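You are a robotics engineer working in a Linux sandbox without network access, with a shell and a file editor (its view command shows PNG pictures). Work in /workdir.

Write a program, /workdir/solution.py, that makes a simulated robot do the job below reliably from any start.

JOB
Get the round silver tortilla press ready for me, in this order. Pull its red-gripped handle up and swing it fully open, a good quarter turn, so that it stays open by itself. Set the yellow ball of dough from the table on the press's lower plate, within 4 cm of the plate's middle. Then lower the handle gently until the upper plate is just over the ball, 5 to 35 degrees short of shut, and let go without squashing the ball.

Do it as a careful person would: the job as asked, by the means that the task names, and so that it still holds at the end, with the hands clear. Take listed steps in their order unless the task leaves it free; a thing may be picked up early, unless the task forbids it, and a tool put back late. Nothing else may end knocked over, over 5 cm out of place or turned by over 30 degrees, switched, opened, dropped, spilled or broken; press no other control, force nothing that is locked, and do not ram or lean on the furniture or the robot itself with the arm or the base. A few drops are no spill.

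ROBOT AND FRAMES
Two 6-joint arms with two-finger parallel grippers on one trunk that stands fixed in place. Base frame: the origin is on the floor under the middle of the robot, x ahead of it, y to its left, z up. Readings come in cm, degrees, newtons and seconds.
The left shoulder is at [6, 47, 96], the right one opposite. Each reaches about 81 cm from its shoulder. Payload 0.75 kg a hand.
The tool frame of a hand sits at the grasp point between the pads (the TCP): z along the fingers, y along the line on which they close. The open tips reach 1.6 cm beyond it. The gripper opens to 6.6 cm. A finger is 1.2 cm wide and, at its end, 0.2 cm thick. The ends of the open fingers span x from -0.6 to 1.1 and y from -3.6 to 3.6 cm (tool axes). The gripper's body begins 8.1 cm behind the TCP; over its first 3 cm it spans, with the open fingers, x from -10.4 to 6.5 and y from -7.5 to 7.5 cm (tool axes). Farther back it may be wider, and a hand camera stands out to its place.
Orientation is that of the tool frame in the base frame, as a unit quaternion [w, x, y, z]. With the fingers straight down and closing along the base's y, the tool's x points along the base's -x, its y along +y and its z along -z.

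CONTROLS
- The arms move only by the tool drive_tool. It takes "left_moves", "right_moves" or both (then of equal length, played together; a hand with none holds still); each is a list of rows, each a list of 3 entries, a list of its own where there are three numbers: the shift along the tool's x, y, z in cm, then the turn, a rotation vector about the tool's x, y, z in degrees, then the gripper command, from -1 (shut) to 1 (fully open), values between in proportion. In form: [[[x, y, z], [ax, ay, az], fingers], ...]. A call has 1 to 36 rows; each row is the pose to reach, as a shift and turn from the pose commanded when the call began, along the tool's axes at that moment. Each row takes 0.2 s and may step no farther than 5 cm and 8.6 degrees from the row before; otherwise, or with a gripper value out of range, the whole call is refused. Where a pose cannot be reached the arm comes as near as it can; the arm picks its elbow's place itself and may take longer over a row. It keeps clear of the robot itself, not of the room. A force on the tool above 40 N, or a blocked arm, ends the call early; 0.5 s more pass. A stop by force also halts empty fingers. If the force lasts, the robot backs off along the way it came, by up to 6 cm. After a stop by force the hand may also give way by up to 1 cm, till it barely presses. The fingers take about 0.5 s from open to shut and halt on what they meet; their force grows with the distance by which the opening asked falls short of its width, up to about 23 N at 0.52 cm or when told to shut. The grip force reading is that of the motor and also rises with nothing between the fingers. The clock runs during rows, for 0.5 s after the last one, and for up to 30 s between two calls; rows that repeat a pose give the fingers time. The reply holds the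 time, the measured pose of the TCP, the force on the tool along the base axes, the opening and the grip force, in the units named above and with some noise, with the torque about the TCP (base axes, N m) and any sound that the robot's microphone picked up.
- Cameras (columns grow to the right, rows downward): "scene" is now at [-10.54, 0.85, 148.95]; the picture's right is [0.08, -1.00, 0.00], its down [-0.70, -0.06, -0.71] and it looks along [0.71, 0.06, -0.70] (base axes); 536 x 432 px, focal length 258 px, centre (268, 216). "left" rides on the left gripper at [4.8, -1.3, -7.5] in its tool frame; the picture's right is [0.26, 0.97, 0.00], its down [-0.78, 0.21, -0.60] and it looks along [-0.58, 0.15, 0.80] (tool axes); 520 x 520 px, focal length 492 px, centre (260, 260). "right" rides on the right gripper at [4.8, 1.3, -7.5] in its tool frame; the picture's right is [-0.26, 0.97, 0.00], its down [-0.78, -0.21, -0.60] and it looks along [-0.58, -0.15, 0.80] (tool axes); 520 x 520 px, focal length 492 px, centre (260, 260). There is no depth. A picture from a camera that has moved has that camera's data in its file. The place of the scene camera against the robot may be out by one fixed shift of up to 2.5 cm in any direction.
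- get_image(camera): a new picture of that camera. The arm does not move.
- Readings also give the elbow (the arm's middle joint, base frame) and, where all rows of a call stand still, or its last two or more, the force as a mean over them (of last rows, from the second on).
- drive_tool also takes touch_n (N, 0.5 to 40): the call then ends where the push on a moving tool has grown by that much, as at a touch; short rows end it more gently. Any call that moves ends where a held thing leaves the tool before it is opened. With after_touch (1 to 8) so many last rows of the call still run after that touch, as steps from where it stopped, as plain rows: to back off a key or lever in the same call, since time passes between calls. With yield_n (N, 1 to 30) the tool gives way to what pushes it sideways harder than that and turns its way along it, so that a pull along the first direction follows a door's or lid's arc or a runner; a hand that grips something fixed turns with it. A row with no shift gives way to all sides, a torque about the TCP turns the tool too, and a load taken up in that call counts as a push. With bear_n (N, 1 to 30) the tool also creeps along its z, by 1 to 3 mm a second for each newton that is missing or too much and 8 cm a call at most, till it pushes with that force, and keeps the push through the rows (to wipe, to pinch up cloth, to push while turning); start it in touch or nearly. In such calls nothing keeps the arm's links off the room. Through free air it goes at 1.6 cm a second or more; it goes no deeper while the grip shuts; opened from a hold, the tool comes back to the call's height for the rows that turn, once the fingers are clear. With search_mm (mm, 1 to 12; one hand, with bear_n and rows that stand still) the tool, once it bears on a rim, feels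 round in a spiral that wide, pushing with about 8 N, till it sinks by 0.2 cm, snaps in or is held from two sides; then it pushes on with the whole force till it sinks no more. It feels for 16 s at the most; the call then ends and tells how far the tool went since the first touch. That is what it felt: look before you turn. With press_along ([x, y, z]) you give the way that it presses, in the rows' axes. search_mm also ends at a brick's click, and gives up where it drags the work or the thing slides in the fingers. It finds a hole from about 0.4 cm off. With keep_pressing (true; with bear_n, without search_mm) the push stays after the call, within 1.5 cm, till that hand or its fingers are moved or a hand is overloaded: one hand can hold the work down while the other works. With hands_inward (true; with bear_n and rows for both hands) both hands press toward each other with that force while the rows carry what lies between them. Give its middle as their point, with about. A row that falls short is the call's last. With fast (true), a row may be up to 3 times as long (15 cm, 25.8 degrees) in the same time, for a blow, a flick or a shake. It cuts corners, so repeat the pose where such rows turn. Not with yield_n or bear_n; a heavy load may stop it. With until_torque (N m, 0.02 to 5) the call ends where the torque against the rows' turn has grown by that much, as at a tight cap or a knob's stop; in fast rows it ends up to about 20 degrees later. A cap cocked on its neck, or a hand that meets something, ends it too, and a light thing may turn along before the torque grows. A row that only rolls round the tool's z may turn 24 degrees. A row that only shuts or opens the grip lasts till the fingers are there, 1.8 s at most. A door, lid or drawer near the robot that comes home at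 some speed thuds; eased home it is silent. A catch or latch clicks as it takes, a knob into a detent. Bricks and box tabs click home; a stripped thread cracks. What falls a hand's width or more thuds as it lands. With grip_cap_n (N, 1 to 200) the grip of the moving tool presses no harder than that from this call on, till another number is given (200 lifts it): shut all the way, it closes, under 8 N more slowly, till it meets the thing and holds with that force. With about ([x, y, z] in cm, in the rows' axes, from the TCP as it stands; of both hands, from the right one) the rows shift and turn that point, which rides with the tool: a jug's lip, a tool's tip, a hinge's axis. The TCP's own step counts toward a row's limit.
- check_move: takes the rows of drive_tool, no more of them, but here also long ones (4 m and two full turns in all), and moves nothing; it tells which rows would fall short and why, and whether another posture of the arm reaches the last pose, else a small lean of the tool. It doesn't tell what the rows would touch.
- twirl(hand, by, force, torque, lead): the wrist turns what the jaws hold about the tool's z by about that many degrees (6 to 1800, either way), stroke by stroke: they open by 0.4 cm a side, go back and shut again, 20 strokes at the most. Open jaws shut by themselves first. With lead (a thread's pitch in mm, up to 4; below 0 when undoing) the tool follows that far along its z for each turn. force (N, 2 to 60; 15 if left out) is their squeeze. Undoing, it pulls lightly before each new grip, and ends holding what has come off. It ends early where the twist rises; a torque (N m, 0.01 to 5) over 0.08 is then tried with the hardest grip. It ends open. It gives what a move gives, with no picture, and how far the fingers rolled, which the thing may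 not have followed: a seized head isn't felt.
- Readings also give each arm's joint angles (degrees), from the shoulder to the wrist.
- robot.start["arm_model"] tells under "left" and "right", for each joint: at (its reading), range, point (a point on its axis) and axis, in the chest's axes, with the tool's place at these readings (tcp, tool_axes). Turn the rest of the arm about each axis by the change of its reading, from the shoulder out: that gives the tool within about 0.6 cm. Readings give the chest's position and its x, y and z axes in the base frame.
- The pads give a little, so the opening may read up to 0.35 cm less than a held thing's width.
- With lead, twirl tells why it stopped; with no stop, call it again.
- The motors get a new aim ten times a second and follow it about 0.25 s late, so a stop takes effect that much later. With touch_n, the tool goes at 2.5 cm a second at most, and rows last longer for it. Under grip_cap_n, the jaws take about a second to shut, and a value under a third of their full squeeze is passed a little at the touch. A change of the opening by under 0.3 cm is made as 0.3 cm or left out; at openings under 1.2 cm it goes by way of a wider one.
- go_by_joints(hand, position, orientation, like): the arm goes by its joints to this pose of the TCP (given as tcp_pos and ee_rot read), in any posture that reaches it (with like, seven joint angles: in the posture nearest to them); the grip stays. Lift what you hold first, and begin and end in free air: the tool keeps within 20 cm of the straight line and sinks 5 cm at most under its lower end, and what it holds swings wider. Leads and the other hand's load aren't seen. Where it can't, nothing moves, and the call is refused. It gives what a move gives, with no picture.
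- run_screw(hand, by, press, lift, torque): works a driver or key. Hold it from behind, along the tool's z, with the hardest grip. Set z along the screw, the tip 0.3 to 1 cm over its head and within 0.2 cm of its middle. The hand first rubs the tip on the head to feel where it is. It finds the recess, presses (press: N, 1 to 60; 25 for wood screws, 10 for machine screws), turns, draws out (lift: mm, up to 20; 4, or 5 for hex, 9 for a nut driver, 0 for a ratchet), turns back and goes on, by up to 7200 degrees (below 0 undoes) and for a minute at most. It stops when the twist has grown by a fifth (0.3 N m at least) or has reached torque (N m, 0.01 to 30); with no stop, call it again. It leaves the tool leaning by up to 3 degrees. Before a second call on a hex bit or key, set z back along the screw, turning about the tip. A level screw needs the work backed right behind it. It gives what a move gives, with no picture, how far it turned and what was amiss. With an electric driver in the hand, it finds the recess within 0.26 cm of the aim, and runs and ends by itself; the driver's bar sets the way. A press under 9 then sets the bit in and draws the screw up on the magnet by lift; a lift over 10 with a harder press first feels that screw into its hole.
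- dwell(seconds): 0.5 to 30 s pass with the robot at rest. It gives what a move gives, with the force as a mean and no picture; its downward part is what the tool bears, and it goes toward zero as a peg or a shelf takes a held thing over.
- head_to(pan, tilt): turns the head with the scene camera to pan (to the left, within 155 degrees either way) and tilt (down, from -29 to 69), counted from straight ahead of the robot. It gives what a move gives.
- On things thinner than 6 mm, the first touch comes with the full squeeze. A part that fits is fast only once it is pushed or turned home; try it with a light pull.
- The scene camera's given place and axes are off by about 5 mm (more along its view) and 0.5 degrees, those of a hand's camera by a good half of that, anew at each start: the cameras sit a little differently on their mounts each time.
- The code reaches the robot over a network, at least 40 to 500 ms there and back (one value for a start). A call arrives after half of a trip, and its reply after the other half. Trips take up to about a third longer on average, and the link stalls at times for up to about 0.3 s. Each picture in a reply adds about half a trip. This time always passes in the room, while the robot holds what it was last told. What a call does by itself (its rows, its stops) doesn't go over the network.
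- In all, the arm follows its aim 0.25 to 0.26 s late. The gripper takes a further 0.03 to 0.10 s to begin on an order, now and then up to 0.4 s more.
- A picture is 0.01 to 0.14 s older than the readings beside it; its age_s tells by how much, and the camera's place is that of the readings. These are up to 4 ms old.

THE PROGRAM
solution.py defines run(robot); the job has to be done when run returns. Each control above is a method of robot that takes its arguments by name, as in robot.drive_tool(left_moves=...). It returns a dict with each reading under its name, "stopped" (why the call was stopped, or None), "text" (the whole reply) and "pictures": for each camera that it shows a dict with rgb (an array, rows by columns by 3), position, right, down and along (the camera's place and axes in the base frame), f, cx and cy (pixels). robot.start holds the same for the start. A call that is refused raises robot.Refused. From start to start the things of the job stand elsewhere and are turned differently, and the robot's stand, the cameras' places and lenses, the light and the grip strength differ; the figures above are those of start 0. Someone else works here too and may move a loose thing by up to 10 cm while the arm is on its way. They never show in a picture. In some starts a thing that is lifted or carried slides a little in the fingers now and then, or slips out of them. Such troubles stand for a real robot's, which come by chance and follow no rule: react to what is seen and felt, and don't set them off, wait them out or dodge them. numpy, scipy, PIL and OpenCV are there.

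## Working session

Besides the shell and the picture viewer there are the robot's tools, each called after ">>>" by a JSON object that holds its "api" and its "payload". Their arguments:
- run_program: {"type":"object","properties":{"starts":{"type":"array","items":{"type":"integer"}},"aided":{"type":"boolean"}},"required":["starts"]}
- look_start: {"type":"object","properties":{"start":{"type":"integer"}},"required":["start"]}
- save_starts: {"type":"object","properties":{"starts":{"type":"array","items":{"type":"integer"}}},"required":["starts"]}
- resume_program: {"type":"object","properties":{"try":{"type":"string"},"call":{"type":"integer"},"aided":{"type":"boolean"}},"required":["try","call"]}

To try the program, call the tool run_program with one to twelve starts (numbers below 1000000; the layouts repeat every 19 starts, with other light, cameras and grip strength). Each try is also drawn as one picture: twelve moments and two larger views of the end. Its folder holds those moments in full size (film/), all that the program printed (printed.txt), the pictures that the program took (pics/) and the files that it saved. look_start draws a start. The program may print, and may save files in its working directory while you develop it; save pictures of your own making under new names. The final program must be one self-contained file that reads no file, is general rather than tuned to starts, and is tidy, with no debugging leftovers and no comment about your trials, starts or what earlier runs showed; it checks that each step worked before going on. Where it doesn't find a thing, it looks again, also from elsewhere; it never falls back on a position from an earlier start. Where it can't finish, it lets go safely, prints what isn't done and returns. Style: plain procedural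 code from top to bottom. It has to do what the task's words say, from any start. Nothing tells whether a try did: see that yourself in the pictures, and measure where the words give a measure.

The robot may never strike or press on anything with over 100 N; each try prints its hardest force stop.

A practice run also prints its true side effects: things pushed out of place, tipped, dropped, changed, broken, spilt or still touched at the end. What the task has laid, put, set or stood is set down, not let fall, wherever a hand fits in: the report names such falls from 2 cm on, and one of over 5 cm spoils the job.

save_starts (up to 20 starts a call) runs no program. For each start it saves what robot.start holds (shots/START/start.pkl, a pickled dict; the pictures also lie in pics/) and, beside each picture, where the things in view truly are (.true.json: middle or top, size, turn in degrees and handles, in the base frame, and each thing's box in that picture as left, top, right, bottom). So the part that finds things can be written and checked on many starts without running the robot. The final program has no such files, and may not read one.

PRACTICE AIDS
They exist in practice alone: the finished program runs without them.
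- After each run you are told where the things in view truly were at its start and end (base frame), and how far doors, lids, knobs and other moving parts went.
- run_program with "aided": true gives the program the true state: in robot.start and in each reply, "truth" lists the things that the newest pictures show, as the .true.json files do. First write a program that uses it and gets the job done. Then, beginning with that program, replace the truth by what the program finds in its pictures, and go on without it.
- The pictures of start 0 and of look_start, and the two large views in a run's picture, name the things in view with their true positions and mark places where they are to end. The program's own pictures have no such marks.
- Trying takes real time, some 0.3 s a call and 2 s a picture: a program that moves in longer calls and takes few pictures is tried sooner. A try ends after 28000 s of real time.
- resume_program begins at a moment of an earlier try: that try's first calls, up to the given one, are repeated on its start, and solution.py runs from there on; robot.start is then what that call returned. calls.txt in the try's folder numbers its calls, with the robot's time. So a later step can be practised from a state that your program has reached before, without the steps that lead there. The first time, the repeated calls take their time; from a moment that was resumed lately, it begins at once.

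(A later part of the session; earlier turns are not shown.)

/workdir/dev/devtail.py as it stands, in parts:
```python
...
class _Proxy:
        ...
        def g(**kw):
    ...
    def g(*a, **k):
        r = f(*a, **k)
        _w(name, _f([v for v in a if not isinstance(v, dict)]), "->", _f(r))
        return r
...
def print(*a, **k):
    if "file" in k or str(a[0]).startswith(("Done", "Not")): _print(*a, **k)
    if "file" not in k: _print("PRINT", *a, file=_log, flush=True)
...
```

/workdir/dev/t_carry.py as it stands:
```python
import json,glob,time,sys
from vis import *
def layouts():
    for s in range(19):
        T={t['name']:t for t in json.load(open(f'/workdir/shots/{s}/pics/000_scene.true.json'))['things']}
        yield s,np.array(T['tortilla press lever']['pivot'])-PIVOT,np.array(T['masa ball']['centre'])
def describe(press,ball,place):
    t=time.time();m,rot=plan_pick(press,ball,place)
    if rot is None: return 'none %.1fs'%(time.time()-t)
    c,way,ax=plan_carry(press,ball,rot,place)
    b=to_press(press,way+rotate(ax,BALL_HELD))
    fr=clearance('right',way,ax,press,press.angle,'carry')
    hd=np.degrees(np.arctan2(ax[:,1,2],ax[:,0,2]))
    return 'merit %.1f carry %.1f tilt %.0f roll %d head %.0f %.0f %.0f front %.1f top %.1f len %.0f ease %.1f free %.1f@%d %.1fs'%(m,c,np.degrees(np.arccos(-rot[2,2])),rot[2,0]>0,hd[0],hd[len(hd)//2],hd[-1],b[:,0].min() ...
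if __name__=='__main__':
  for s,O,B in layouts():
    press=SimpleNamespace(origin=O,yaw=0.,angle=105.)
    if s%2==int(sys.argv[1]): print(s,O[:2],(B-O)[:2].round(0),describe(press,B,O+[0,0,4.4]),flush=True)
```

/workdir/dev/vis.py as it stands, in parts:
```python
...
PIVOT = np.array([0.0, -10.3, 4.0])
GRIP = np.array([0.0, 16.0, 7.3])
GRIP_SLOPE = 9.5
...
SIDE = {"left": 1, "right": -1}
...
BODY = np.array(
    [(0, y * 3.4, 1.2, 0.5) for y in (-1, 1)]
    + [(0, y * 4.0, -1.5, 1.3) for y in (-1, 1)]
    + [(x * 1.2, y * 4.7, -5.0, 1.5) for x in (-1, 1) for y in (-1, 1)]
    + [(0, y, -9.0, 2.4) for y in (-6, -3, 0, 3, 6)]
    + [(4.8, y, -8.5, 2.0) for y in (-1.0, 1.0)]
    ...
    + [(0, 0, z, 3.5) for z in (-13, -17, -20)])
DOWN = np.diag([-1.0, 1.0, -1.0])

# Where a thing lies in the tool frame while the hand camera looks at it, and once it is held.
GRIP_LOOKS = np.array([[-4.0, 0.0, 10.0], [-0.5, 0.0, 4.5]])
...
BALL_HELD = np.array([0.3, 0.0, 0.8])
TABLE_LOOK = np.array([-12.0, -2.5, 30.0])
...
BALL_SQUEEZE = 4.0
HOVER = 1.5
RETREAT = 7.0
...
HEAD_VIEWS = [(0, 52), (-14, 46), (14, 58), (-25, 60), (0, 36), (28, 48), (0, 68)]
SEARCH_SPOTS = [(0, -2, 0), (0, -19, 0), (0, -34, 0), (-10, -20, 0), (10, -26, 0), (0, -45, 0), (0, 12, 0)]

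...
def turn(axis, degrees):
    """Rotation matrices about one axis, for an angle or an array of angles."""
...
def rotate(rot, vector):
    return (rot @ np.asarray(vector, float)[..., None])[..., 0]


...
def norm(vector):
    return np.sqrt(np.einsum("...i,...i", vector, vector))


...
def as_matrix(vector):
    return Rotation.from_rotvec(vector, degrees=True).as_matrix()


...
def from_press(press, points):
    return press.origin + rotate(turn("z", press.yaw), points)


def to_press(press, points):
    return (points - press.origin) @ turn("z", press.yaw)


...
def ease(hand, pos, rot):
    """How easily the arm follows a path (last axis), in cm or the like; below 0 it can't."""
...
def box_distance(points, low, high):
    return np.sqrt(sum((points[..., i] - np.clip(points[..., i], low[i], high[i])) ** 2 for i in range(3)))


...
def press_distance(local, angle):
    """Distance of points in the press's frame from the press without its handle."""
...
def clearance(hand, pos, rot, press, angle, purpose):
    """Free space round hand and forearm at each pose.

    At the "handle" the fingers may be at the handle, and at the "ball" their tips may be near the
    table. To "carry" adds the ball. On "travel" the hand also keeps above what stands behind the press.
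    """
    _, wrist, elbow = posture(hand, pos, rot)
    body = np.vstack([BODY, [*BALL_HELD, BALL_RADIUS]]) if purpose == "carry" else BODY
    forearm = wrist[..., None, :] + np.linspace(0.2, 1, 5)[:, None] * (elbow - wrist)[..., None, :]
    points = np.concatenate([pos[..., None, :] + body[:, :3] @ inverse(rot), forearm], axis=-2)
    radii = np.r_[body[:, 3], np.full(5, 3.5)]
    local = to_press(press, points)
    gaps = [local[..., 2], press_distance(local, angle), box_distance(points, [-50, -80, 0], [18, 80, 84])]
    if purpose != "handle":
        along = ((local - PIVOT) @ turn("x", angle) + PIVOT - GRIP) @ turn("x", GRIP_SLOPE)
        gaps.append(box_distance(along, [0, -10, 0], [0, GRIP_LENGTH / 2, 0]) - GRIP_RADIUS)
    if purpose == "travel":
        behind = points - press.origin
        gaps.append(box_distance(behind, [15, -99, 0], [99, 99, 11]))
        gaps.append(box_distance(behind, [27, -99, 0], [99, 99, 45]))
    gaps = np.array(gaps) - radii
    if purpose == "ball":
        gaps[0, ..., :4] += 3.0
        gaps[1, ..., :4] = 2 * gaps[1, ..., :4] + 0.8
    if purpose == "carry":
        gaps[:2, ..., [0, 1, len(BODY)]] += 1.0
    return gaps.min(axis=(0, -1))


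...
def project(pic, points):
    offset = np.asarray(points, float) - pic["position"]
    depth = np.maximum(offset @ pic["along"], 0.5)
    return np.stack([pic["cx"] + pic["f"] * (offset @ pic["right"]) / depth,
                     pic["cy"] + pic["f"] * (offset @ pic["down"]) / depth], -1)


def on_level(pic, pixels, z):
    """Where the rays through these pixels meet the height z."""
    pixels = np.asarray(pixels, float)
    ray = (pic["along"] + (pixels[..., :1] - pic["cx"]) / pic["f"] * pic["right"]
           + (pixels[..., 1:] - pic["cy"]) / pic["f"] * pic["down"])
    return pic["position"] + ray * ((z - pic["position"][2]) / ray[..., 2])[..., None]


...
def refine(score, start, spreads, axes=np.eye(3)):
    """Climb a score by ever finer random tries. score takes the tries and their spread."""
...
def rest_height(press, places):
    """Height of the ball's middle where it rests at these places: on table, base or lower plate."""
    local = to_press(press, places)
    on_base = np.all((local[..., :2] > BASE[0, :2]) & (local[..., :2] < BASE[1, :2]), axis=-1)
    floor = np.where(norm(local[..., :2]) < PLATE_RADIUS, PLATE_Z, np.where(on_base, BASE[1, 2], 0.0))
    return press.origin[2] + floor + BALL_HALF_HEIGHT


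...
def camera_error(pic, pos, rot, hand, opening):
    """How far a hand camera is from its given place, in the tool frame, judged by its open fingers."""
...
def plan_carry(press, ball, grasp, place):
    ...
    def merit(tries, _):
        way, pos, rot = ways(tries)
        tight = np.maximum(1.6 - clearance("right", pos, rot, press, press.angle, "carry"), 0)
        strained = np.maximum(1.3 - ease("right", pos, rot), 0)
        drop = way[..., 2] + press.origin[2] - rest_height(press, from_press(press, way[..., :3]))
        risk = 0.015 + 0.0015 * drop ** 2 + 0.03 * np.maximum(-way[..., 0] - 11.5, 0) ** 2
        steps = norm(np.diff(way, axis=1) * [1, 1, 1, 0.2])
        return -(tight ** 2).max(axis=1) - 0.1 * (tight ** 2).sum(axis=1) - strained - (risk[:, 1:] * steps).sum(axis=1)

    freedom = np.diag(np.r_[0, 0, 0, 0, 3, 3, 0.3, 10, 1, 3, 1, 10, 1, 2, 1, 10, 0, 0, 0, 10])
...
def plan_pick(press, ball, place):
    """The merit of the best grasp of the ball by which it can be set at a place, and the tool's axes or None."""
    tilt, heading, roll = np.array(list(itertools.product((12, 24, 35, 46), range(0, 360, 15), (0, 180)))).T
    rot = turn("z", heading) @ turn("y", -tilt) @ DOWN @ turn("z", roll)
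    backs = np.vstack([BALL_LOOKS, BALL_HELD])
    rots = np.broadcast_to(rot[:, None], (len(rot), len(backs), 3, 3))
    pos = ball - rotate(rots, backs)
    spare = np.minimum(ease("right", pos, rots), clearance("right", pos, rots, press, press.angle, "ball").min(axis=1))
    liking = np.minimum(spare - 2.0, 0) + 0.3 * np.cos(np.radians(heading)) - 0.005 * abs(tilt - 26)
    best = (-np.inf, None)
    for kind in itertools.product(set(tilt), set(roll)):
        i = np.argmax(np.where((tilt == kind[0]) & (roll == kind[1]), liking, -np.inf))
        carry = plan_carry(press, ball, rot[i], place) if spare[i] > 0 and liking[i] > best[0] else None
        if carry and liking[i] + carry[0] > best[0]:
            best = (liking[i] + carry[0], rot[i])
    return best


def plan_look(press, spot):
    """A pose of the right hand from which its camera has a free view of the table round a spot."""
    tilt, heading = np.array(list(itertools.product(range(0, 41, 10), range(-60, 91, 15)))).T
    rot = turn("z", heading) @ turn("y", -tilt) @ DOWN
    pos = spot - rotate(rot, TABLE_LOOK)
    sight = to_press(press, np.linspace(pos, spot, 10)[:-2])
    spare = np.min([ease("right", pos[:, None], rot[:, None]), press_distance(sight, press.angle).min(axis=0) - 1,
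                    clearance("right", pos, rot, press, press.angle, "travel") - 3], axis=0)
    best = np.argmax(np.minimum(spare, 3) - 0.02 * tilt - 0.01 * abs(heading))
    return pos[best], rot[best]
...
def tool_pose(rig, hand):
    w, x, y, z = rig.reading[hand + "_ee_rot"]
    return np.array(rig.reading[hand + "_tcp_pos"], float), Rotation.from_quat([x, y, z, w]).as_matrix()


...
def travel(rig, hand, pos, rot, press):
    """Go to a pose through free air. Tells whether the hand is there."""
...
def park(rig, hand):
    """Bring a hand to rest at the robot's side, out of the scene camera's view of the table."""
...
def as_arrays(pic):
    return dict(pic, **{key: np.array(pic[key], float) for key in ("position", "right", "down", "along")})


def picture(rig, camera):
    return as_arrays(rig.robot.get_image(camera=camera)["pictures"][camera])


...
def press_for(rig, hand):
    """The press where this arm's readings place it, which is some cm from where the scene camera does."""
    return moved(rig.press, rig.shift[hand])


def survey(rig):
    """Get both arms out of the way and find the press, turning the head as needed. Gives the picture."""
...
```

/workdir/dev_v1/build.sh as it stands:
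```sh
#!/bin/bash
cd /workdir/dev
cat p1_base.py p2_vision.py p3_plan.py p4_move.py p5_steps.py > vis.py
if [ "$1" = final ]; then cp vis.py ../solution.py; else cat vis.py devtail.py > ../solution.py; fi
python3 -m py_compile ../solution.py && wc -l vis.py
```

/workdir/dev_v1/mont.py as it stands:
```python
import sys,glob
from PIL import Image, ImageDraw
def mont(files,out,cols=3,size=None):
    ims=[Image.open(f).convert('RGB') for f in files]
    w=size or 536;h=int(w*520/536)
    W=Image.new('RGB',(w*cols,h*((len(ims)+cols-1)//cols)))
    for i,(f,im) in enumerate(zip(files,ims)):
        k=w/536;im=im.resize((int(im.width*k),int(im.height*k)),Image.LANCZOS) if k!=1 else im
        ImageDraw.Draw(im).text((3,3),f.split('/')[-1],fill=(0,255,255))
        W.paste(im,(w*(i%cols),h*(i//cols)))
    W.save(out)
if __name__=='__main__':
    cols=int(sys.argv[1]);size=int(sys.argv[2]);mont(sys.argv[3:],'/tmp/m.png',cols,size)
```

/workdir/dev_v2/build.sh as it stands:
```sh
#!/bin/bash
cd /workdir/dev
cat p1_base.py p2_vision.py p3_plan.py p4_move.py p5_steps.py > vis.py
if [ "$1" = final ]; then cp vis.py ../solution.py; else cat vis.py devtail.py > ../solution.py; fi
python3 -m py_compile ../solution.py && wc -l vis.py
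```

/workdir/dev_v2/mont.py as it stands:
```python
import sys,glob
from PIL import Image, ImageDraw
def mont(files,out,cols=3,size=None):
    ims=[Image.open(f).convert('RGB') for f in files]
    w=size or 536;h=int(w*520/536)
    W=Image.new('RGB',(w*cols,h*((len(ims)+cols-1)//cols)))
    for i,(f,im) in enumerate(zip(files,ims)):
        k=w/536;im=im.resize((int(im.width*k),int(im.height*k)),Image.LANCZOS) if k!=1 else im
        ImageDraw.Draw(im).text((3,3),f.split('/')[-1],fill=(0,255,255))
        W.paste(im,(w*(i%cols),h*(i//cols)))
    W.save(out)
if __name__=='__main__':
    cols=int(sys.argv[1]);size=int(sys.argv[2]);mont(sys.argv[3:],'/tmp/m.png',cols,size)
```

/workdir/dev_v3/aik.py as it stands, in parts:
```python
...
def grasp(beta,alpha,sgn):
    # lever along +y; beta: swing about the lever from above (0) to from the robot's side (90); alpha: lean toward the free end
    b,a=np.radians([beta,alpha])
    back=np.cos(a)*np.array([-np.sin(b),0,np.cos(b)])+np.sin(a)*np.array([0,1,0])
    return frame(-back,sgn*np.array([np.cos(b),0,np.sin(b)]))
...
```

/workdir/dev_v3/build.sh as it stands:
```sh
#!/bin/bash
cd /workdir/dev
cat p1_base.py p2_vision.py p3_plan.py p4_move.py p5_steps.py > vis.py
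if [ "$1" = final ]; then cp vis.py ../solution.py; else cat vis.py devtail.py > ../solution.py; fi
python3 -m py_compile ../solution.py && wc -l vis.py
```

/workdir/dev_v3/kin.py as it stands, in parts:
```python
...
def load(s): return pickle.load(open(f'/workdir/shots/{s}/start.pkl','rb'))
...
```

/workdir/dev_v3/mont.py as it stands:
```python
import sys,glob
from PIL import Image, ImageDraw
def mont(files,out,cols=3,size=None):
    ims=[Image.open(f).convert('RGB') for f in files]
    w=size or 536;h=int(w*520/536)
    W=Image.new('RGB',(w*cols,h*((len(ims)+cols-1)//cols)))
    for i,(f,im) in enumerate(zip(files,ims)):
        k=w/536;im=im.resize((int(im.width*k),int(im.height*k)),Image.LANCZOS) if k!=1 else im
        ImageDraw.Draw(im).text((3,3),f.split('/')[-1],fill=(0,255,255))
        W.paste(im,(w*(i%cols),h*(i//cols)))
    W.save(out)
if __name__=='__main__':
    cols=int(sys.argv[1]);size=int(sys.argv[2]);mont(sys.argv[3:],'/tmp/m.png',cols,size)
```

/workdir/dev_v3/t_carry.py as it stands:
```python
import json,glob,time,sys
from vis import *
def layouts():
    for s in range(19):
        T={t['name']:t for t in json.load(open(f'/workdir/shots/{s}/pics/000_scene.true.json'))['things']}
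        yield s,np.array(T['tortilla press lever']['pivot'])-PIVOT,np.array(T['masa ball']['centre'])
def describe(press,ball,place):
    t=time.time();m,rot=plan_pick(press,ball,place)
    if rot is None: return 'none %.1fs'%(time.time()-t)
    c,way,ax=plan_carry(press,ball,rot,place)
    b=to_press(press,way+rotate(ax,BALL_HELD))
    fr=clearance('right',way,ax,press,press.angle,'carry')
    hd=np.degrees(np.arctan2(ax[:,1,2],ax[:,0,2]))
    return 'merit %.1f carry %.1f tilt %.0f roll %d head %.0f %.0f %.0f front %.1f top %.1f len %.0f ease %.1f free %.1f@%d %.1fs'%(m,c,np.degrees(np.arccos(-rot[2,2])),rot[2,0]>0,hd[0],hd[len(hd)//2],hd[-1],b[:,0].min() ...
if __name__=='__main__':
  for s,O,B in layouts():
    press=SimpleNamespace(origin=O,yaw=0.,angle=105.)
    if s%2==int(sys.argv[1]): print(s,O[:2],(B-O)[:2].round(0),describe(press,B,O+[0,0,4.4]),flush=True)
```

```bash
cd /workdir/dev; cat > t_plat.py <<'E'
import json,glob,cv2,numpy as np
from PIL import Image
from vis import *
def ld(f):
    j=json.load(open(f[:-4]+'.json'));j=as_arrays(j);j['rgb']=np.array(Image.open(f).convert('RGB'));return j
# planes through the platform's far edge as each camera sees it
rows=[]
for f in sorted(glob.glob('../runs/020_start10*/pics/003_scene.png')):
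    p=ld(f);g=cv2.GaussianBlur(p['rgb'].astype(np.float32).max(axis=2),(0,0),.8)
    pts=[]
    for u in range(200,340,10):
        col=g[200:330,u];d=col[:-2]-col[2:];dark=np.array([col[i+3:i+25].max()<130 for i in range(len(d)-25)])
        i=np.argmax(d[:len(dark)]*dark);pts.append((u+.5,200+i+1.5))
    print(f[8:22],np.median(on_level(p,pts,84.)[:,0]).round(2),p['position'].round(1))
for f in ['../runs/020_start1019/pics/077_right.png','../runs/020_start1019/pics/098_right.png']:
    p=ld(f);g=cv2.GaussianBlur(p['rgb'][...,0].astype(np.float32)-p['rgb'][...,2],(0,0),1.)
    pts=[]
    for u in range(20,340,30):
        col=g[:200,u];i=np.argmax(col>25);pts.append((u+.5,i+.5))
    print(f,p['position'],[on_level(p,pts,z)[:,0].round(1) for z in (82.,84.)])
E
python3 t_plat.py
```

```text
020_start1012/ 24.86 [-11.4   0.  147.7]
020_start1014/ 20.03 [-11.4   0.  147.7]
020_start1015/ 23.77 [-11.4  -0.  147.7]
020_start1018/ 24.34 [-11.4   0.  147.7]
020_start1019/ 18.36 [-11.4  -0.  147.7]
../runs/020_start1019/pics/077_right.png [  8.16 -16.45 113.82] [array([16.7, 16.8, 16.8, 17. , 17. , 17.1, 17.2, 17.3, 17.3, 17.3, 17.4]), array([16.2, 16.2, 16.3, 16.4, 16.5, 16.6, 16.6, 16.7, 16.7, 16.7, 16.8])]
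../runs/020_start1019/pics/098_right.png [  8.21 -16.65 113.85] [array([16.7, 16.7, 16.8, 16.9, 17. , 17.1, 17.2, 17.2, 17.3, 17.3, 17.4]), array([16.1, 16.2, 16.3, 16.4, 16.5, 16.5, 16.6, 16.7, 16.7, 16.7, 16.8])]
```

```bash
cd /workdir/dev; cat vis.py > ../solution.py; cat >> ../solution.py <<'E'

def run(robot):
    rig = SimpleNamespace(robot=robot, reading=robot.start, view=None, press=None, shift={}, sighted=set(),
                          failed=[], aim={}, jaws={}, camera_error={})
    for hand in SIDE:
        rig.aim[hand], rig.jaws[hand] = tool_pose(rig, hand), 1.0
        rig.camera_error[hand] = np.zeros(3)
    survey(rig)
    press = press_for(rig, "right")
    for pos, head, tilt in (((22, -30, 100), 0, 35), ((24, -25, 95), 90, 20), ((30, -25, 92), 120, 35), ((16, -25, 100), 80, 10)):
        rot = turn("z", head) @ turn("y", -tilt) @ DOWN
        print(travel(rig, "right", np.array(pos, float), rot, press), tool_pose(rig, "right")[0])
        picture(rig, "right")
        if head == 0:
            here, axes = rig.aim["right"]
            for x in (22, 26):
                for z in (85, 84, 83, 82, 81, 80, 79):
                    r = robot.check_move(right_moves=[[((np.array([x, -30, z]) - here) @ axes).tolist(), [0, 0, 0], 1]])
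                    print(x, z, r["text"][:260].replace("\n", " | "))
    park(rig, "right")
E
```

```text
(no output)
```

>>> {"api": "run_program", "payload": {"starts": [12], "aided": true}}

```text
start 12: the program ran to its end; ended at 26 s after 26 calls; force stops 0; side effects: none; picture: runs/021_start12/film.png
truly, at the start (base frame, cm): tortilla press lever middle [33.0, 1.6, 80.6], turned to -0.0 degrees (shut 0.0, open 105.0); masa ball middle [37.4, -28.6, 77.6], turned 148.0 degrees; tortilla press plate top [33.0, 0.0, 78.8], turned 180.0 degrees; tortilla press middle [33.0, -0.2, 79.5], turned 180.0 degrees; dried corn canister middle [52.0, -63.5, 81.5], turned -90.0 degrees; spoon middle [53.0, -49.0, 76.4], turned -180.0 degrees; orange half middle [54.0, 18.5, 78.9], turned 90.0 degrees
truly, at the end (base frame, cm): tortilla press lever middle [33.0, 1.6, 80.6], turned to -0.0 degrees (shut 0.0, open 105.0); masa ball middle [37.4, -28.6, 77.6], turned 148.0 degrees; tortilla press plate top [33.0, 0.0, 78.8], turned 180.0 degrees; spoon middle [53.0, -49.0, 76.4], turned -180.0 degrees; plantain chunk middle [55.7, 46.6, 78.7], turned 90.0 degrees; dried corn canister middle [52.0, -63.5, 81.5], turned -90.0 degrees; plantain chunk middle [58.0, 50.7, 78.7], turned 90.0 degrees; orange half middle [54.0, 27.5, 78.9], turned 90.0 degrees; side plate middle [58.0, 48.0, 76.6], turned 90.0 degrees; plantain chunk middle [60.4, 46.7, 78.7], turned 90.0 degrees
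truly, parts that move: tortilla press lever turns from 0 (shut) to 105 (open) degrees: -0 at the start, -0 to -0 on the way, -0 at the end
True [ 22.13 -29.95 100.55]
22 85 every row is in reach
22 84 every row is in reach
22 83 every row is in reach
22 82 every row is in reach
22 81 right hand would fall short: row 1 (row 1: the arm would meet the robot's body; short by 0.4 cm and 0.0 degrees; no clear posture reaches the last pose from here; it does with the tool turned by [-9.0, 11.0, -6.0] degrees about the base axes)
22 80 right hand would fall short: row 1 (row 1: the arm would meet the robot's body; short by 1.4 cm and 0.0 degrees; no clear posture reaches the last pose from here; it does with the tool turned by [-9.0, 11.0, -6.0] degrees about the base axes)
22 79 right hand would fall short: row 1 (row 1: the arm would meet the robot's body; short by 2.5 cm and 0.0 degrees; no clear posture reaches the last pose from here; it does with the tool turned by [0.0, 15.0, 0.0] degrees about the base axes)
26 85 every row is in reach
26 84 every row is in reach
26 83 every row is in reach
26 82 every row is in reach
26 81 every row is in reach
26 80 right hand would fall short: row 1 (row 1: the arm would meet the robot's body; short by 1.1 cm and 0.0 degrees; no clear posture reaches the last pose from here; it does with the tool turned by [-9.0, 11.0, -6.0] degrees about the base axes)
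26 79 right hand would fall short: row 1 (row 1: the arm would meet the robot's body; short by 2.1 cm and 0.0 degrees; no clear posture reaches the last pose from here; it does with the tool turned by [0.0, 15.0, 0.0] degrees about the base axes)
True [ 24.28 -24.95  96.04]
True [ 29.94 -25.09  92.91]
True [ 16.18 -24.85 100.41]
```

```bash
cd /workdir/dev; ./build.sh; ls ../runs/021_start12/pics; python3 mont.py 3 500 ../runs/021_start12/pics/0{0[1-9],[1-9]?}_*.png
```

```text
1209 vis.py
000_left.json
000_left.png
000_right.json
000_right.png
000_scene.json
000_scene.png
003_scene.json
003_scene.png
005_right.json
005_right.png
023_right.json
023_right.png
025_right.json
025_right.png
028_right.json
028_right.png
```

View /tmp/m.png

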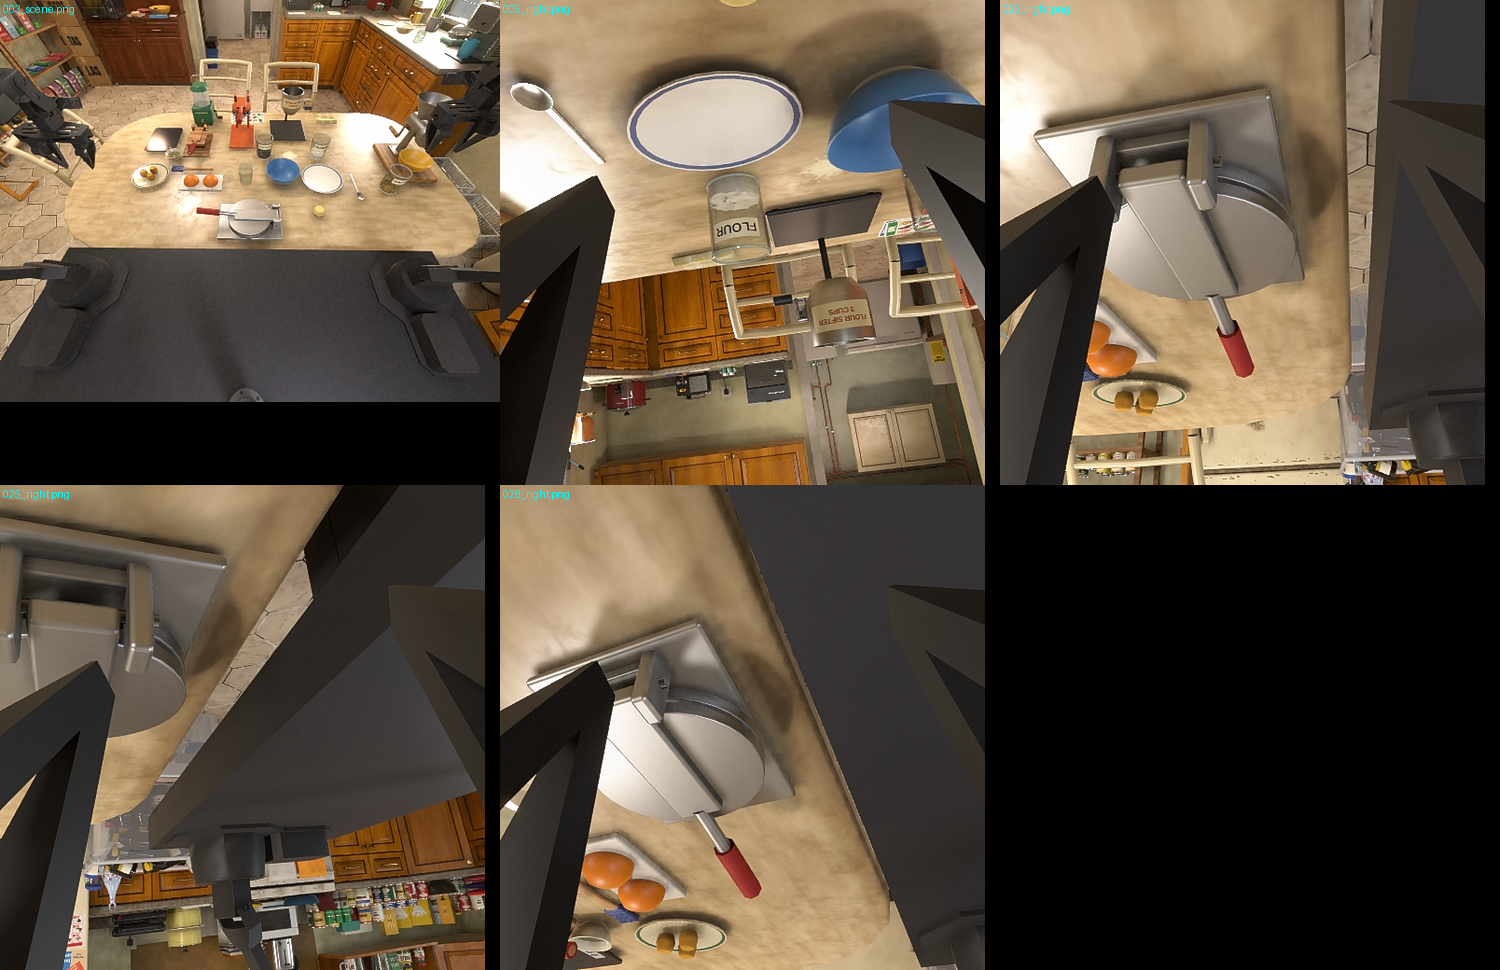

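```bash
cd /workdir/dev; cat > t_plat.py <<'E'
import json,glob,cv2,numpy as np
from PIL import Image
from vis import *
def ld(f):
    j=json.load(open(f[:-4]+'.json'));j=as_arrays(j);j['rgb']=np.array(Image.open(f).convert('RGB'));return j
k=536/500;O=np.array([33,0,76.])
tip=GRIP+rotate(turn('x',GRIP_SLOPE),[0,4.5,0])
V={'023':((1000,0),[((1270,91),(-8.5,-12.8,1.1)),((1036,132),(8.5,-12.8,1.1)),((1303,279),(-8.5,12.4,1.1)),((1245,371),tip)],[(1397,150),(1367,425)]),
   '025':((0,485),[((226,557),(-8.5,-12.8,1.1))],[(152,840),(395,612)]),
   '028':((500,485),[((699,620),(-8.5,-12.8,1.1)),((528,680),(8.5,-12.8,1.1)),((794,794),(-8.5,12.4,1.1)),((753,891),tip)],[(726,487),(890,903)])}
planes=[]
for n,(o,C,E) in V.items():
    p=ld(f'../runs/021_start12/pics/{n}_right.png')
    px=np.array([(np.array(c[0])-o)*k for c in C]);P=O+np.array([c[1] for c in C],float)
    def cam(v):
        R=as_matrix(v[3:]);return dict(p,position=p['position']+v[:3],right=R@p['right'],down=R@p['down'],along=R@p['along'])
    E2=(np.array(E)-o)*k
    def nrm(q):
        r=[q['along']+(e[0]-q['cx'])/q['f']*q['right']+(e[1]-q['cy'])/q['f']*q['down'] for e in E2];m=np.cross(*r);return m/norm(m)
    f=least_squares(lambda v:np.r_[(project(cam(v),P)-px).ravel()/2,v[:3]/.6,v[3:]/3,nrm(cam(v))[1]*200],np.zeros(6))
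    q=cam(f.x);m=nrm(q);print(n,q['position'].round(1),f.x.round(1),f.fun.round(1))
    c=m@q['position'];print('   edge x at z=80,82,83,84,86:',[round((c-m[2]*z)/m[0],1) for z in (80,82,83,84,86)])
E
python3 t_plat.py
```

```text
023 [ 22.9 -32.1 102.2] [-0.  -0.1  0.8 -1.2 -3.2  2.8] [ 0.5  0.2 -0.7  0.3  0.8 -0.2 -0.6 -0.3 -0.1 -0.2  1.3 -0.4 -1.1  0.9
 -0.2]
   edge x at z=80,82,83,84,86: [np.float64(16.8), np.float64(17.3), np.float64(17.6), np.float64(17.9), np.float64(18.4)]
025 [ 33.2 -33.   96.1] [ 0.1 -0.2 -0.2 -0.5 -1.6  2. ] [-0.  -0.1  0.2 -0.3 -0.4 -0.2 -0.5  0.7  0.1]
   edge x at z=80,82,83,84,86: [np.float64(13.4), np.float64(15.9), np.float64(17.1), np.float64(18.4), np.float64(20.8)]
028 [ 13.7 -30.5 107.7] [-0.2 -0.1  0.6  0.2 -2.7  3.1] [ 0.9  0.1 -0.8  0.1  0.5 -0.1 -0.9 -0.  -0.3 -0.2  1.1  0.1 -0.9  1.
 -0.6]
   edge x at z=80,82,83,84,86: [np.float64(18.4), np.float64(18.1), np.float64(17.9), np.float64(17.7), np.float64(17.4)]
```

```bash
cd /workdir/dev; cat > t_low.py <<'E'
import sys,time
from vis import *
import vis
from t_carry import layouts
H=1.2
def plan(press, ball, grasp, place, free, rounds):
    begin, end = (np.r_[to_press(press, spot + [0, 0, H]), 0,0,0] for spot in (ball, place))
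    blend = np.maximum(1 - abs(np.linspace(0, 4, 33)[:, None] - np.arange(5)), 0)
    corners = np.linspace(begin, end, 5)
    if begin[1] < PIVOT[1] < end[1]:
        squared = -10 - np.degrees(np.arctan2(grasp[1, 2], grasp[0, 2]))
        corners[1:4, :3] = [(begin[0] - 4, min(begin[1], -27), begin[2]), (-12, -23, end[2]), (-12, -4, end[2])]
        corners[2:, 3] = squared
    def ways(tries):
        way = blend @ tries.reshape(-1, 5, 6)
        rot = turn("x", way[..., 5]) @ turn("y", way[..., 4]) @ turn("z", way[..., 3]) @ grasp
        return way, from_press(press, way[..., :3]) - rotate(rot, BALL_HELD), rot
    def drops(way): return way[..., 2] + press.origin[2] - rest_height(press, from_press(press, way[..., :3]))
    def merit(tries, _):
        way, pos, rot = ways(tries)
        tight = np.maximum(1.3 - clearance("right", pos, rot, press, press.angle, "carry"), 0)
        strained = np.maximum(1.3 - ease("right", pos, rot), 0)
        drop = drops(way)
        risk = 0.015 + 0.0015 * drop ** 2 + 0.05*np.maximum(drop-4,0)**2 + 0.03 * np.maximum(-way[..., 0] - 11.5, 0) ** 2
        steps = norm(np.diff(way, axis=1) * [1, 1, 1, 0.2,.2,.2])
        return -2*(tight ** 2).max(axis=1) - 0.2 * (tight ** 2).sum(axis=1) - strained - (risk[:, 1:] * steps).sum(axis=1)
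    f=free
    freedom = np.diag(np.r_[0, 0, 0, 0,0,0, 3, 3, 0.3, 10,0,0, 1, 3, 1, 10,f,f, 1, 2, 1, 10,f,f, 0, 0, 0, 10,0,0])
    best, score = refine(merit, corners.ravel(), np.geomspace(1.0, 0.07, rounds), freedom)
    (way,), (pos,), (rot,) = ways(best)
    d=drops(way);st=norm(np.diff(way[:,:3],axis=0))
    return 'score %.2f top %.1f over4.5 %.0f front %.1f free %.1f'%(score,d.max(),st[d[1:]>4.5].sum(),way[:,0].min(),clearance("right", pos, rot, press, press.angle, "carry").min()),best.reshape(5,6)[2:4].round(0).tolist()
for s,O,B in layouts():
    if s!=int(sys.argv[1]): continue
    press=SimpleNamespace(origin=O,yaw=0.,angle=105.)
    for tilt,roll in ((24,0),(35,0),(46,0),(24,180),(35,180)):
        g=turn("y", -tilt) @ DOWN@turn('z',roll)
        for free,rounds in ((0,12),(0,30),(6,30)):
            print(s,tilt,roll,free,rounds,*plan(press,B,g,O+[0,0,4.4],free,rounds),flush=True)
E
python3 t_low.py 12 > /tmp/a.txt & python3 t_low.py 7 > /tmp/b.txt; wait; cat /tmp/a.txt /tmp/b.txt
```

```text
12 24 0 0 12 score -4.31 top 5.9 over4.5 15 front -12.0 free 0.7 [[-12.0, -17.0, 8.0, 16.0, 0.0, 0.0], [-11.0, -1.0, 6.0, 5.0, 0.0, 0.0]]
12 24 0 0 30 score -4.41 top 5.7 over4.5 15 front -12.1 free 0.6 [[-12.0, -16.0, 7.0, 6.0, 0.0, 0.0], [-11.0, 0.0, 5.0, -6.0, 0.0, 0.0]]
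12 24 0 6 30 score -1.87 top 4.7 over4.5 13 front -11.4 free 1.1 [[-11.0, -17.0, 6.0, 3.0, -7.0, 2.0], [-11.0, -7.0, 6.0, -11.0, -9.0, -4.0]]
12 35 0 0 12 score -2.60 top 4.9 over4.5 16 front -10.2 free 0.9 [[-10.0, -19.0, 7.0, 9.0, 0.0, 0.0], [-10.0, -8.0, 6.0, -2.0, 0.0, 0.0]]
12 35 0 0 30 score -2.41 top 4.8 over4.5 15 front -11.2 free 1.0 [[-8.0, -20.0, 6.0, 17.0, 0.0, 0.0], [-11.0, -9.0, 6.0, -4.0, 0.0, 0.0]]
12 35 0 6 30 score -2.41 top 4.8 over4.5 13 front -11.3 free 1.0 [[-10.0, -29.0, 6.0, -20.0, 12.0, 5.0], [-11.0, -7.0, 6.0, -5.0, -0.0, -1.0]]
12 46 0 0 12 score -11.59 top 6.5 over4.5 26 front -9.1 free 0.1 [[-9.0, -21.0, 7.0, -19.0, 0.0, 0.0], [-9.0, -6.0, 8.0, 2.0, 0.0, 0.0]]
12 46 0 0 30 score -7.16 top 6.1 over4.5 23 front -9.3 free 0.5 [[-9.0, -16.0, 8.0, 8.0, 0.0, 0.0], [-6.0, -2.0, 8.0, -29.0, 0.0, 0.0]]
12 46 0 6 30 score -2.94 top 5.2 over4.5 9 front -11.2 free 0.9 [[-10.0, -26.0, 5.0, -20.0, 27.0, 12.0], [-11.0, -11.0, 7.0, -11.0, 15.0, 9.0]]
12 24 180 0 12 score -2.35 top 4.3 over4.5 0 front -11.6 free 0.9 [[-12.0, -21.0, 6.0, 1.0, 0.0, 0.0], [-12.0, -4.0, 6.0, -0.0, 0.0, 0.0]]
12 24 180 0 30 score -2.17 top 4.2 over4.5 0 front -11.6 free 0.9 [[-11.0, -21.0, 6.0, 1.0, 0.0, 0.0], [-12.0, -7.0, 6.0, 0.0, 0.0, 0.0]]
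12 24 180 6 30 score -2.19 top 4.9 over4.5 10 front -11.3 free 1.0 [[-10.0, -24.0, 6.0, 13.0, 1.0, 6.0], [-11.0, -8.0, 6.0, -0.0, -7.0, -2.0]]
12 35 180 0 12 score -10.16 top 6.0 over4.5 18 front -10.9 free 0.0 [[-11.0, -18.0, 8.0, 4.0, 0.0, 0.0], [-10.0, -10.0, 7.0, -2.0, 0.0, 0.0]]
12 35 180 0 30 score -8.79 top 5.8 over4.5 20 front -10.0 free 0.3 [[-9.0, -20.0, 7.0, -2.0, 0.0, 0.0], [-10.0, -13.0, 7.0, -23.0, 0.0, 0.0]]
12 35 180 6 30 score -4.22 top 4.6 over4.5 6 front -11.7 free 0.7 [[-12.0, -23.0, 6.0, 1.0, 12.0, -4.0], [-11.0, 1.0, 6.0, -8.0, 12.0, 11.0]]
7 24 0 0 12 score -2.44 top 4.9 over4.5 6 front -13.6 free 1.0 [[-14.0, -14.0, 7.0, -15.0, 0.0, 0.0], [-11.0, -4.0, 5.0, -10.0, 0.0, 0.0]]
7 24 0 0 30 score -2.14 top 4.5 over4.5 2 front -13.5 free 1.0 [[-13.0, -12.0, 6.0, -33.0, 0.0, 0.0], [-10.0, -3.0, 5.0, -26.0, 0.0, 0.0]]
7 24 0 6 30 score -1.27 top 4.4 over4.5 0 front -11.9 free 1.2 [[-12.0, -15.0, 6.0, -7.0, -8.0, -1.0], [-11.0, -5.0, 5.0, -5.0, -5.0, 0.0]]
7 35 0 0 12 score -1.38 top 4.8 over4.5 5 front -11.1 free 1.2 [[-11.0, -15.0, 6.0, 11.0, 0.0, 0.0], [-8.0, -5.0, 5.0, -7.0, 0.0, 0.0]]
7 35 0 0 30 score -1.39 top 4.7 over4.5 4 front -11.1 free 1.1 [[-11.0, -15.0, 6.0, -0.0, 0.0, 0.0], [-7.0, -3.0, 5.0, -10.0, 0.0, 0.0]]
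7 35 0 6 30 score -1.33 top 4.2 over4.5 0 front -11.7 free 1.2 [[-11.0, -20.0, 5.0, -23.0, 2.0, 19.0], [-12.0, -7.0, 6.0, -13.0, 3.0, 4.0]]
7 46 0 0 12 score -3.15 top 5.9 over4.5 9 front -9.1 free 0.9 [[-9.0, -17.0, 7.0, 6.0, 0.0, 0.0], [-8.0, -4.0, 7.0, 3.0, 0.0, 0.0]]
7 46 0 0 30 score -1.33 top 4.4 over4.5 0 front -7.3 free 1.1 [[-7.0, -19.0, 6.0, 7.0, 0.0, 0.0], [-7.0, -1.0, 6.0, -14.0, 0.0, 0.0]]
7 46 0 6 30 score -1.52 top 4.4 over4.5 0 front -11.9 free 1.2 [[-12.0, -19.0, 6.0, -5.0, 16.0, 4.0], [-11.0, -5.0, 6.0, 1.0, 14.0, -1.0]]
7 24 180 0 12 score -1.41 top 3.9 over4.5 0 front -12.1 free 1.2 [[-12.0, -20.0, 5.0, -0.0, 0.0, 0.0], [-12.0, -4.0, 5.0, -2.0, 0.0, 0.0]]
7 24 180 0 30 score -1.30 top 3.9 over4.5 0 front -12.0 free 1.2 [[-12.0, -17.0, 6.0, 8.0, 0.0, 0.0], [-12.0, -6.0, 5.0, -8.0, 0.0, 0.0]]
7 24 180 6 30 score -1.28 top 3.8 over4.5 0 front -12.1 free 1.2 [[-12.0, -18.0, 4.0, 6.0, 1.0, 3.0], [-11.0, -4.0, 5.0, -9.0, -5.0, 6.0]]
7 35 180 0 12 score -6.39 top 5.7 over4.5 20 front -9.7 free 0.5 [[-8.0, -20.0, 7.0, 8.0, 0.0, 0.0], [-10.0, -5.0, 7.0, -0.0, 0.0, 0.0]]
7 35 180 0 30 score -5.00 top 5.6 over4.5 15 front -10.9 free 0.7 [[-11.0, -14.0, 7.0, 39.0, 0.0, 0.0], [-7.0, -4.0, 7.0, -33.0, 0.0, 0.0]]
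7 35 180 6 30 score -1.70 top 4.0 over4.5 0 front -12.1 free 1.1 [[-11.0, -26.0, 4.0, 30.0, 16.0, -20.0], [-12.0, -9.0, 6.0, -30.0, 8.0, 16.0]]
```

```bash
cd /workdir; cp -r dev dev_v4; cd dev; python3 - <<'E'
import re
def sub(f,a,b):
    s=open(f).read();assert s.count(a)==1,(f,a,s.count(a));open(f,'w').write(s.replace(a,b))
sub('p1_base.py','HOVER = 1.5','HOVER = 1.2\nSAFE_FALL = 4.0')
sub('p1_base.py','''DOWN = np.diag([-1.0, 1.0, -1.0])
''','''DOWN = np.diag([-1.0, 1.0, -1.0])
TRUNK = np.array([[-50.0, -80.0, 0.0], [18.0, 80.0, 84.0]])
''')
sub('p1_base.py','box_distance(points, [-50, -80, 0], [18, 80, 84])]','box_distance(points, *TRUNK)]')
sub('p1_base.py','''        gaps[:2, ..., [0, 1, len(BODY)]] += 1.0
''','''        gaps[:2, ..., [0, 1, len(BODY)]] += 1.3
        gaps[2] += 0.6
''')
sub('p1_base.py','''SEARCH_SPOTS = [(0, -2, 0), (0, -19, 0), (0, -34, 0), (-10, -20, 0), (10, -26, 0), (0, -45, 0), (0, 12, 0)]''',
'''SEARCH_SPOTS = np.array([(0, -2, 0), (0, -19, 0), (0, -34, 0), (0, -45, 0), (0, 12, 0), (10, -26, 0),
                         (-11, -34, 0), (-11, -20, 0), (-11, -7, 0), (-11, 6, 0)])''')
sub('p3_plan.py','''        risk = 0.015 + 0.0015 * drop ** 2 + 0.03 * np.maximum(-way[..., 0] - 11.5, 0) ** 2
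        steps = norm(np.diff(way, axis=1) * [1, 1, 1, 0.2])
        return -(tight ** 2).max(axis=1) - 0.1 * (tight ** 2).sum(axis=1) - strained - (risk[:, 1:] * steps).sum(axis=1)
''','''        risk = (0.015 + 0.0015 * drop ** 2 + 0.03 * np.maximum(drop - SAFE_FALL, 0) ** 2
                + 0.03 * np.maximum(-way[..., 0] - 11.5, 0) ** 2)
        on_the_way = (risk[:, 1:] * norm(np.diff(way, axis=1) * [1, 1, 1, 0.2])).sum(axis=1)
        return -1.5 * (tight ** 2).max(axis=1) - 0.2 * (tight ** 2).sum(axis=1) - strained - on_the_way
''')
sub('p3_plan.py','(12, 24, 35, 46)','(12, 23, 31, 38, 46)')
sub('p3_plan.py','''    tilt, heading = np.array(list(itertools.product(range(0, 41, 10), range(-60, 91, 15)))).T
    rot = turn("z", heading) @ turn("y", -tilt) @ DOWN
    pos = spot - rotate(rot, TABLE_LOOK)
    sight = to_press(press, np.linspace(pos, spot, 10)[:-2])
    spare = np.min([ease("right", pos[:, None], rot[:, None]), press_distance(sight, press.angle).min(axis=0) - 1,
                    clearance("right", pos, rot, press, press.angle, "travel") - 3], axis=0)
''','''    tilt, heading = np.array(list(itertools.product(range(-20, 41, 10), range(-60, 91, 15)))).T
    rot = turn("z", heading) @ turn("y", -tilt) @ DOWN
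    pos = spot - rotate(rot, TABLE_LOOK)
    sight = np.linspace(pos, spot, 10)[:-2]
    blocked = np.minimum(press_distance(to_press(press, sight), press.angle), box_distance(sight, *TRUNK))
    spare = np.min([ease("right", pos[:, None], rot[:, None]), blocked.min(axis=0) - 1,
                    clearance("right", pos, rot, press, press.angle, "travel") - 3], axis=0)
''')
sub('p3_plan.py','- 0.02 * tilt - 0.01 * abs(heading)','- 0.02 * abs(tilt) - 0.01 * abs(heading)')
E
./build.sh; (python3 t_carry.py 0 & python3 t_carry.py 1; wait) | sort -n
cat > t_look.py <<'E'
from vis import *
for px,py in [(33,0),(38,5),(48,-5)]:
    O=np.array([px,py,76.]);press=SimpleNamespace(origin=O,yaw=0.,angle=105.)
    for s in SEARCH_SPOTS:
        pos,rot=plan_look(press,O+s)
        cam=pos+rot@[4.8,1.3,-7.5]
        print(px,s,pos.round(0),'cam',cam.round(0),'z',rot[:,2].round(2),'head %.0f'%np.degrees(np.arctan2(-rot[0,1],rot[1,1])),'ease %.1f'%ease('right',pos[None],rot[None]),'free %.1f'%clearance('right',pos,rot,press,105.,'travel'))
E
python3 t_look.py
```

```text
1215 vis.py
0 [43.  0.] [  8. -35.] merit -0.7 carry -0.9 tilt 46 roll 0 head 0 -2 -11 front -11.5 top 4.0 len 48 ease 2.7 free 1.6@27 4.6s
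1 [43.  0.] [  4. -30.] merit -0.6 carry -0.8 tilt 46 roll 0 head 0 -19 -22 front -9.5 top 4.0 len 40 ease 1.3 free 1.5@16 5.7s
2 [38.  0.] [ -4. -21.] merit -3.2 carry -1.6 tilt 23 roll 1 head 15 -10 -24 front -12.6 top 4.0 len 39 ease 1.7 free 1.3@20 4.3s
3 [33.  0.] [  8. -18.] none 3.5s
4 [38. -5.] [  4. -33.] merit -1.2 carry -1.4 tilt 38 roll 0 head -15 6 -19 front -10.4 top 4.7 len 44 ease 2.4 free 1.5@18 5.0s
5 [43.  5.] [ -1. -25.] merit -0.6 carry -0.8 tilt 38 roll 0 head 0 -21 1 front -12.3 top 4.0 len 38 ease 1.3 free 1.5@18 4.2s
6 [43.  0.] [  1. -37.] merit -0.7 carry -0.9 tilt 46 roll 0 head -15 -23 -18 front -11.3 top 4.0 len 45 ease 1.8 free 1.5@28 4.4s
7 [38.  5.] [  4. -27.] merit -1.1 carry -1.3 tilt 31 roll 0 head 0 -16 -4 front -12.1 top 4.5 len 43 ease 1.4 free 1.4@19 5.0s
8 [43.  5.] [  5. -17.] none 2.7s
9 [48. -5.] [ -4. -34.] merit -0.6 carry -0.7 tilt 46 roll 0 head -30 -17 -18 front -10.9 top 4.0 len 40 ease 3.0 free 1.6@18 4.8s
10 [43.  5.] [  3. -29.] merit -0.6 carry -0.8 tilt 46 roll 0 head 0 -17 2 front -10.1 top 4.0 len 41 ease 2.0 free 1.5@26 4.6s
11 [43.  0.] [  2. -23.] merit -0.6 carry -0.7 tilt 46 roll 0 head 15 -2 -18 front -11.3 top 4.0 len 36 ease 1.8 free 1.5@14 3.8s
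12 [33.  0.] [  4. -29.] merit -1.7 carry -1.9 tilt 31 roll 0 head -15 3 1 front -11.7 top 4.7 len 47 ease 4.3 free 1.3@19 5.9s
13 [38. -5.] [  7. -30.] merit -1.4 carry -1.6 tilt 31 roll 0 head -15 -14 -12 front -12.1 top 4.2 len 50 ease 2.3 free 1.4@20 5.2s
14 [38.  0.] [  6. -18.] none 3.0s
15 [43.  5.] [  0. -39.] merit -0.7 carry -0.9 tilt 46 roll 0 head -15 -17 -3 front -10.9 top 4.0 len 47 ease 1.3 free 1.5@26 4.5s
16 [38.  5.] [  9. -27.] merit -1.2 carry -1.5 tilt 31 roll 0 head 0 -19 -5 front -12.4 top 4.0 len 49 ease 1.4 free 1.5@21 5.0s
17 [43.  0.] [  7. -32.] merit -0.7 carry -0.9 tilt 46 roll 0 head 0 -15 -21 front -9.7 top 4.0 len 44 ease 1.4 free 1.5@27 4.9s
18 [43. -5.] [ -5. -21.] none 4.2s
33 [ 0 -2  0] [ 21.  -6. 106.] cam [ 17.  -7. 114.] z [ 0.  0. -1.] head 30 ease 3.6 free 10.0
33 [  0 -19   0] [ 21. -20. 106.] cam [ 16. -20. 114.] z [ 0.  0. -1.] head 15 ease 9.2 free 6.8
33 [  0 -34   0] [ 21. -32. 106.] cam [ 16. -30. 114.] z [ 0.  0. -1.] head -0 ease 11.0 free 9.2
33 [  0 -45   0] [ 21. -42. 106.] cam [ 16. -41. 114.] z [ 0.  0. -1.] head -0 ease 9.5 free 16.1
33 [ 0 12  0] [ 19.   2. 103.] cam [ 14.  -2. 110.] z [ 0.12  0.12 -0.98] head 45 ease 2.8 free 14.5
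33 [ 10 -26   0] [ 27. -32. 103.] cam [ 21. -34. 110.] z [ 0.15  0.09 -0.98] head 30 ease 11.1 free 6.3
33 [-11 -34   0] [ 22. -31. 108.] cam [ 20. -30. 117.] z [-0.33  0.09 -0.94] head -15 ease 6.4 free 7.2
33 [-11 -20   0] [ 20. -18. 108.] cam [ 18. -17. 117.] z [-0.33 -0.09 -0.94] head 15 ease 5.5 free 6.7
33 [-11  -7   0] [ 23.  -5. 108.] cam [ 23.  -2. 117.] z [-0.24  0.24 -0.94] head -45 ease 3.4 free 7.6
33 [-11   6   0] [ 20.  -6. 106.] cam [ 18. -11. 114.] z [ 0.  0. -1.] head 90 ease 4.0 free 11.6
38 [ 0 -2  0] [ 21.   1. 103.] cam [ 15.   1. 110.] z [ 0.17  0.04 -0.98] head 15 ease 2.3 free 12.5
38 [  0 -19   0] [ 26. -15. 106.] cam [ 21. -15. 114.] z [ 0.  0. -1.] head 15 ease 6.3 free 6.8
38 [  0 -34   0] [ 26. -26. 106.] cam [ 21. -25. 114.] z [ 0.  0. -1.] head -0 ease 10.1 free 9.2
38 [  0 -45   0] [ 26. -38. 106.] cam [ 21. -36. 114.] z [ 0.  0. -1.] head -0 ease 11.1 free 16.1
38 [ 0 12  0] [15.  6. 96.] cam [  7.   4. 100.] z [ 0.43  0.25 -0.87] head 30 ease 4.6 free 10.4
38 [ 10 -26   0] [ 32. -27. 103.] cam [ 26. -29. 110.] z [ 0.15  0.09 -0.98] head 30 ease 11.0 free 6.3
38 [-11 -34   0] [ 15. -26. 106.] cam [ 10. -25. 114.] z [ 0.  0. -1.] head -0 ease 11.1 free 15.0
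38 [-11 -20   0] [ 15. -12. 106.] cam [ 10. -11. 114.] z [ 0.  0. -1.] head -0 ease 7.3 free 13.2
38 [-11  -7   0] [ 15.  -3. 106.] cam [ 10.  -3. 114.] z [ 0.  0. -1.] head 15 ease 3.1 free 17.9
38 [-11   6   0] [ 13.   1. 103.] cam [  8.  -3. 110.] z [ 0.12  0.12 -0.98] head 45 ease 3.7 free 17.5
48 [ 0 -2  0] [ 38. -14. 106.] cam [ 33. -16. 114.] z [ 0.  0. -1.] head 45 ease 2.7 free 8.2
48 [  0 -19   0] [ 36. -25. 106.] cam [ 31. -25. 114.] z [ 0.  0. -1.] head 15 ease 6.6 free 6.8
48 [  0 -34   0] [ 36. -36. 106.] cam [ 31. -35. 114.] z [ 0.  0. -1.] head -0 ease 8.9 free 9.2
48 [  0 -45   0] [ 36. -48. 106.] cam [ 31. -46. 114.] z [ 0.  0. -1.] head -0 ease 9.6 free 16.1
48 [ 0 12  0] [ 28.  -2. 100.] cam [ 21.  -4. 105.] z [ 0.3   0.17 -0.94] head 30 ease 5.1 free 16.8
48 [ 10 -26   0] [ 42. -37. 103.] cam [ 36. -39. 110.] z [ 0.15  0.09 -0.98] head 30 ease 9.0 free 6.3
48 [-11 -34   0] [ 25. -36. 106.] cam [ 20. -35. 114.] z [ 0.  0. -1.] head -0 ease 11.0 free 15.0
48 [-11 -20   0] [ 25. -22. 106.] cam [ 20. -21. 114.] z [ 0.  0. -1.] head -0 ease 9.2 free 13.2
48 [-11  -7   0] [ 25. -10. 106.] cam [ 20.  -8. 114.] z [ 0.  0. -1.] head -0 ease 4.5 free 19.0
48 [-11   6   0] [ 20.  -1. 103.] cam [ 14.  -1. 110.] z [ 0.17  0.04 -0.98] head 15 ease 3.3 free 17.8
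```

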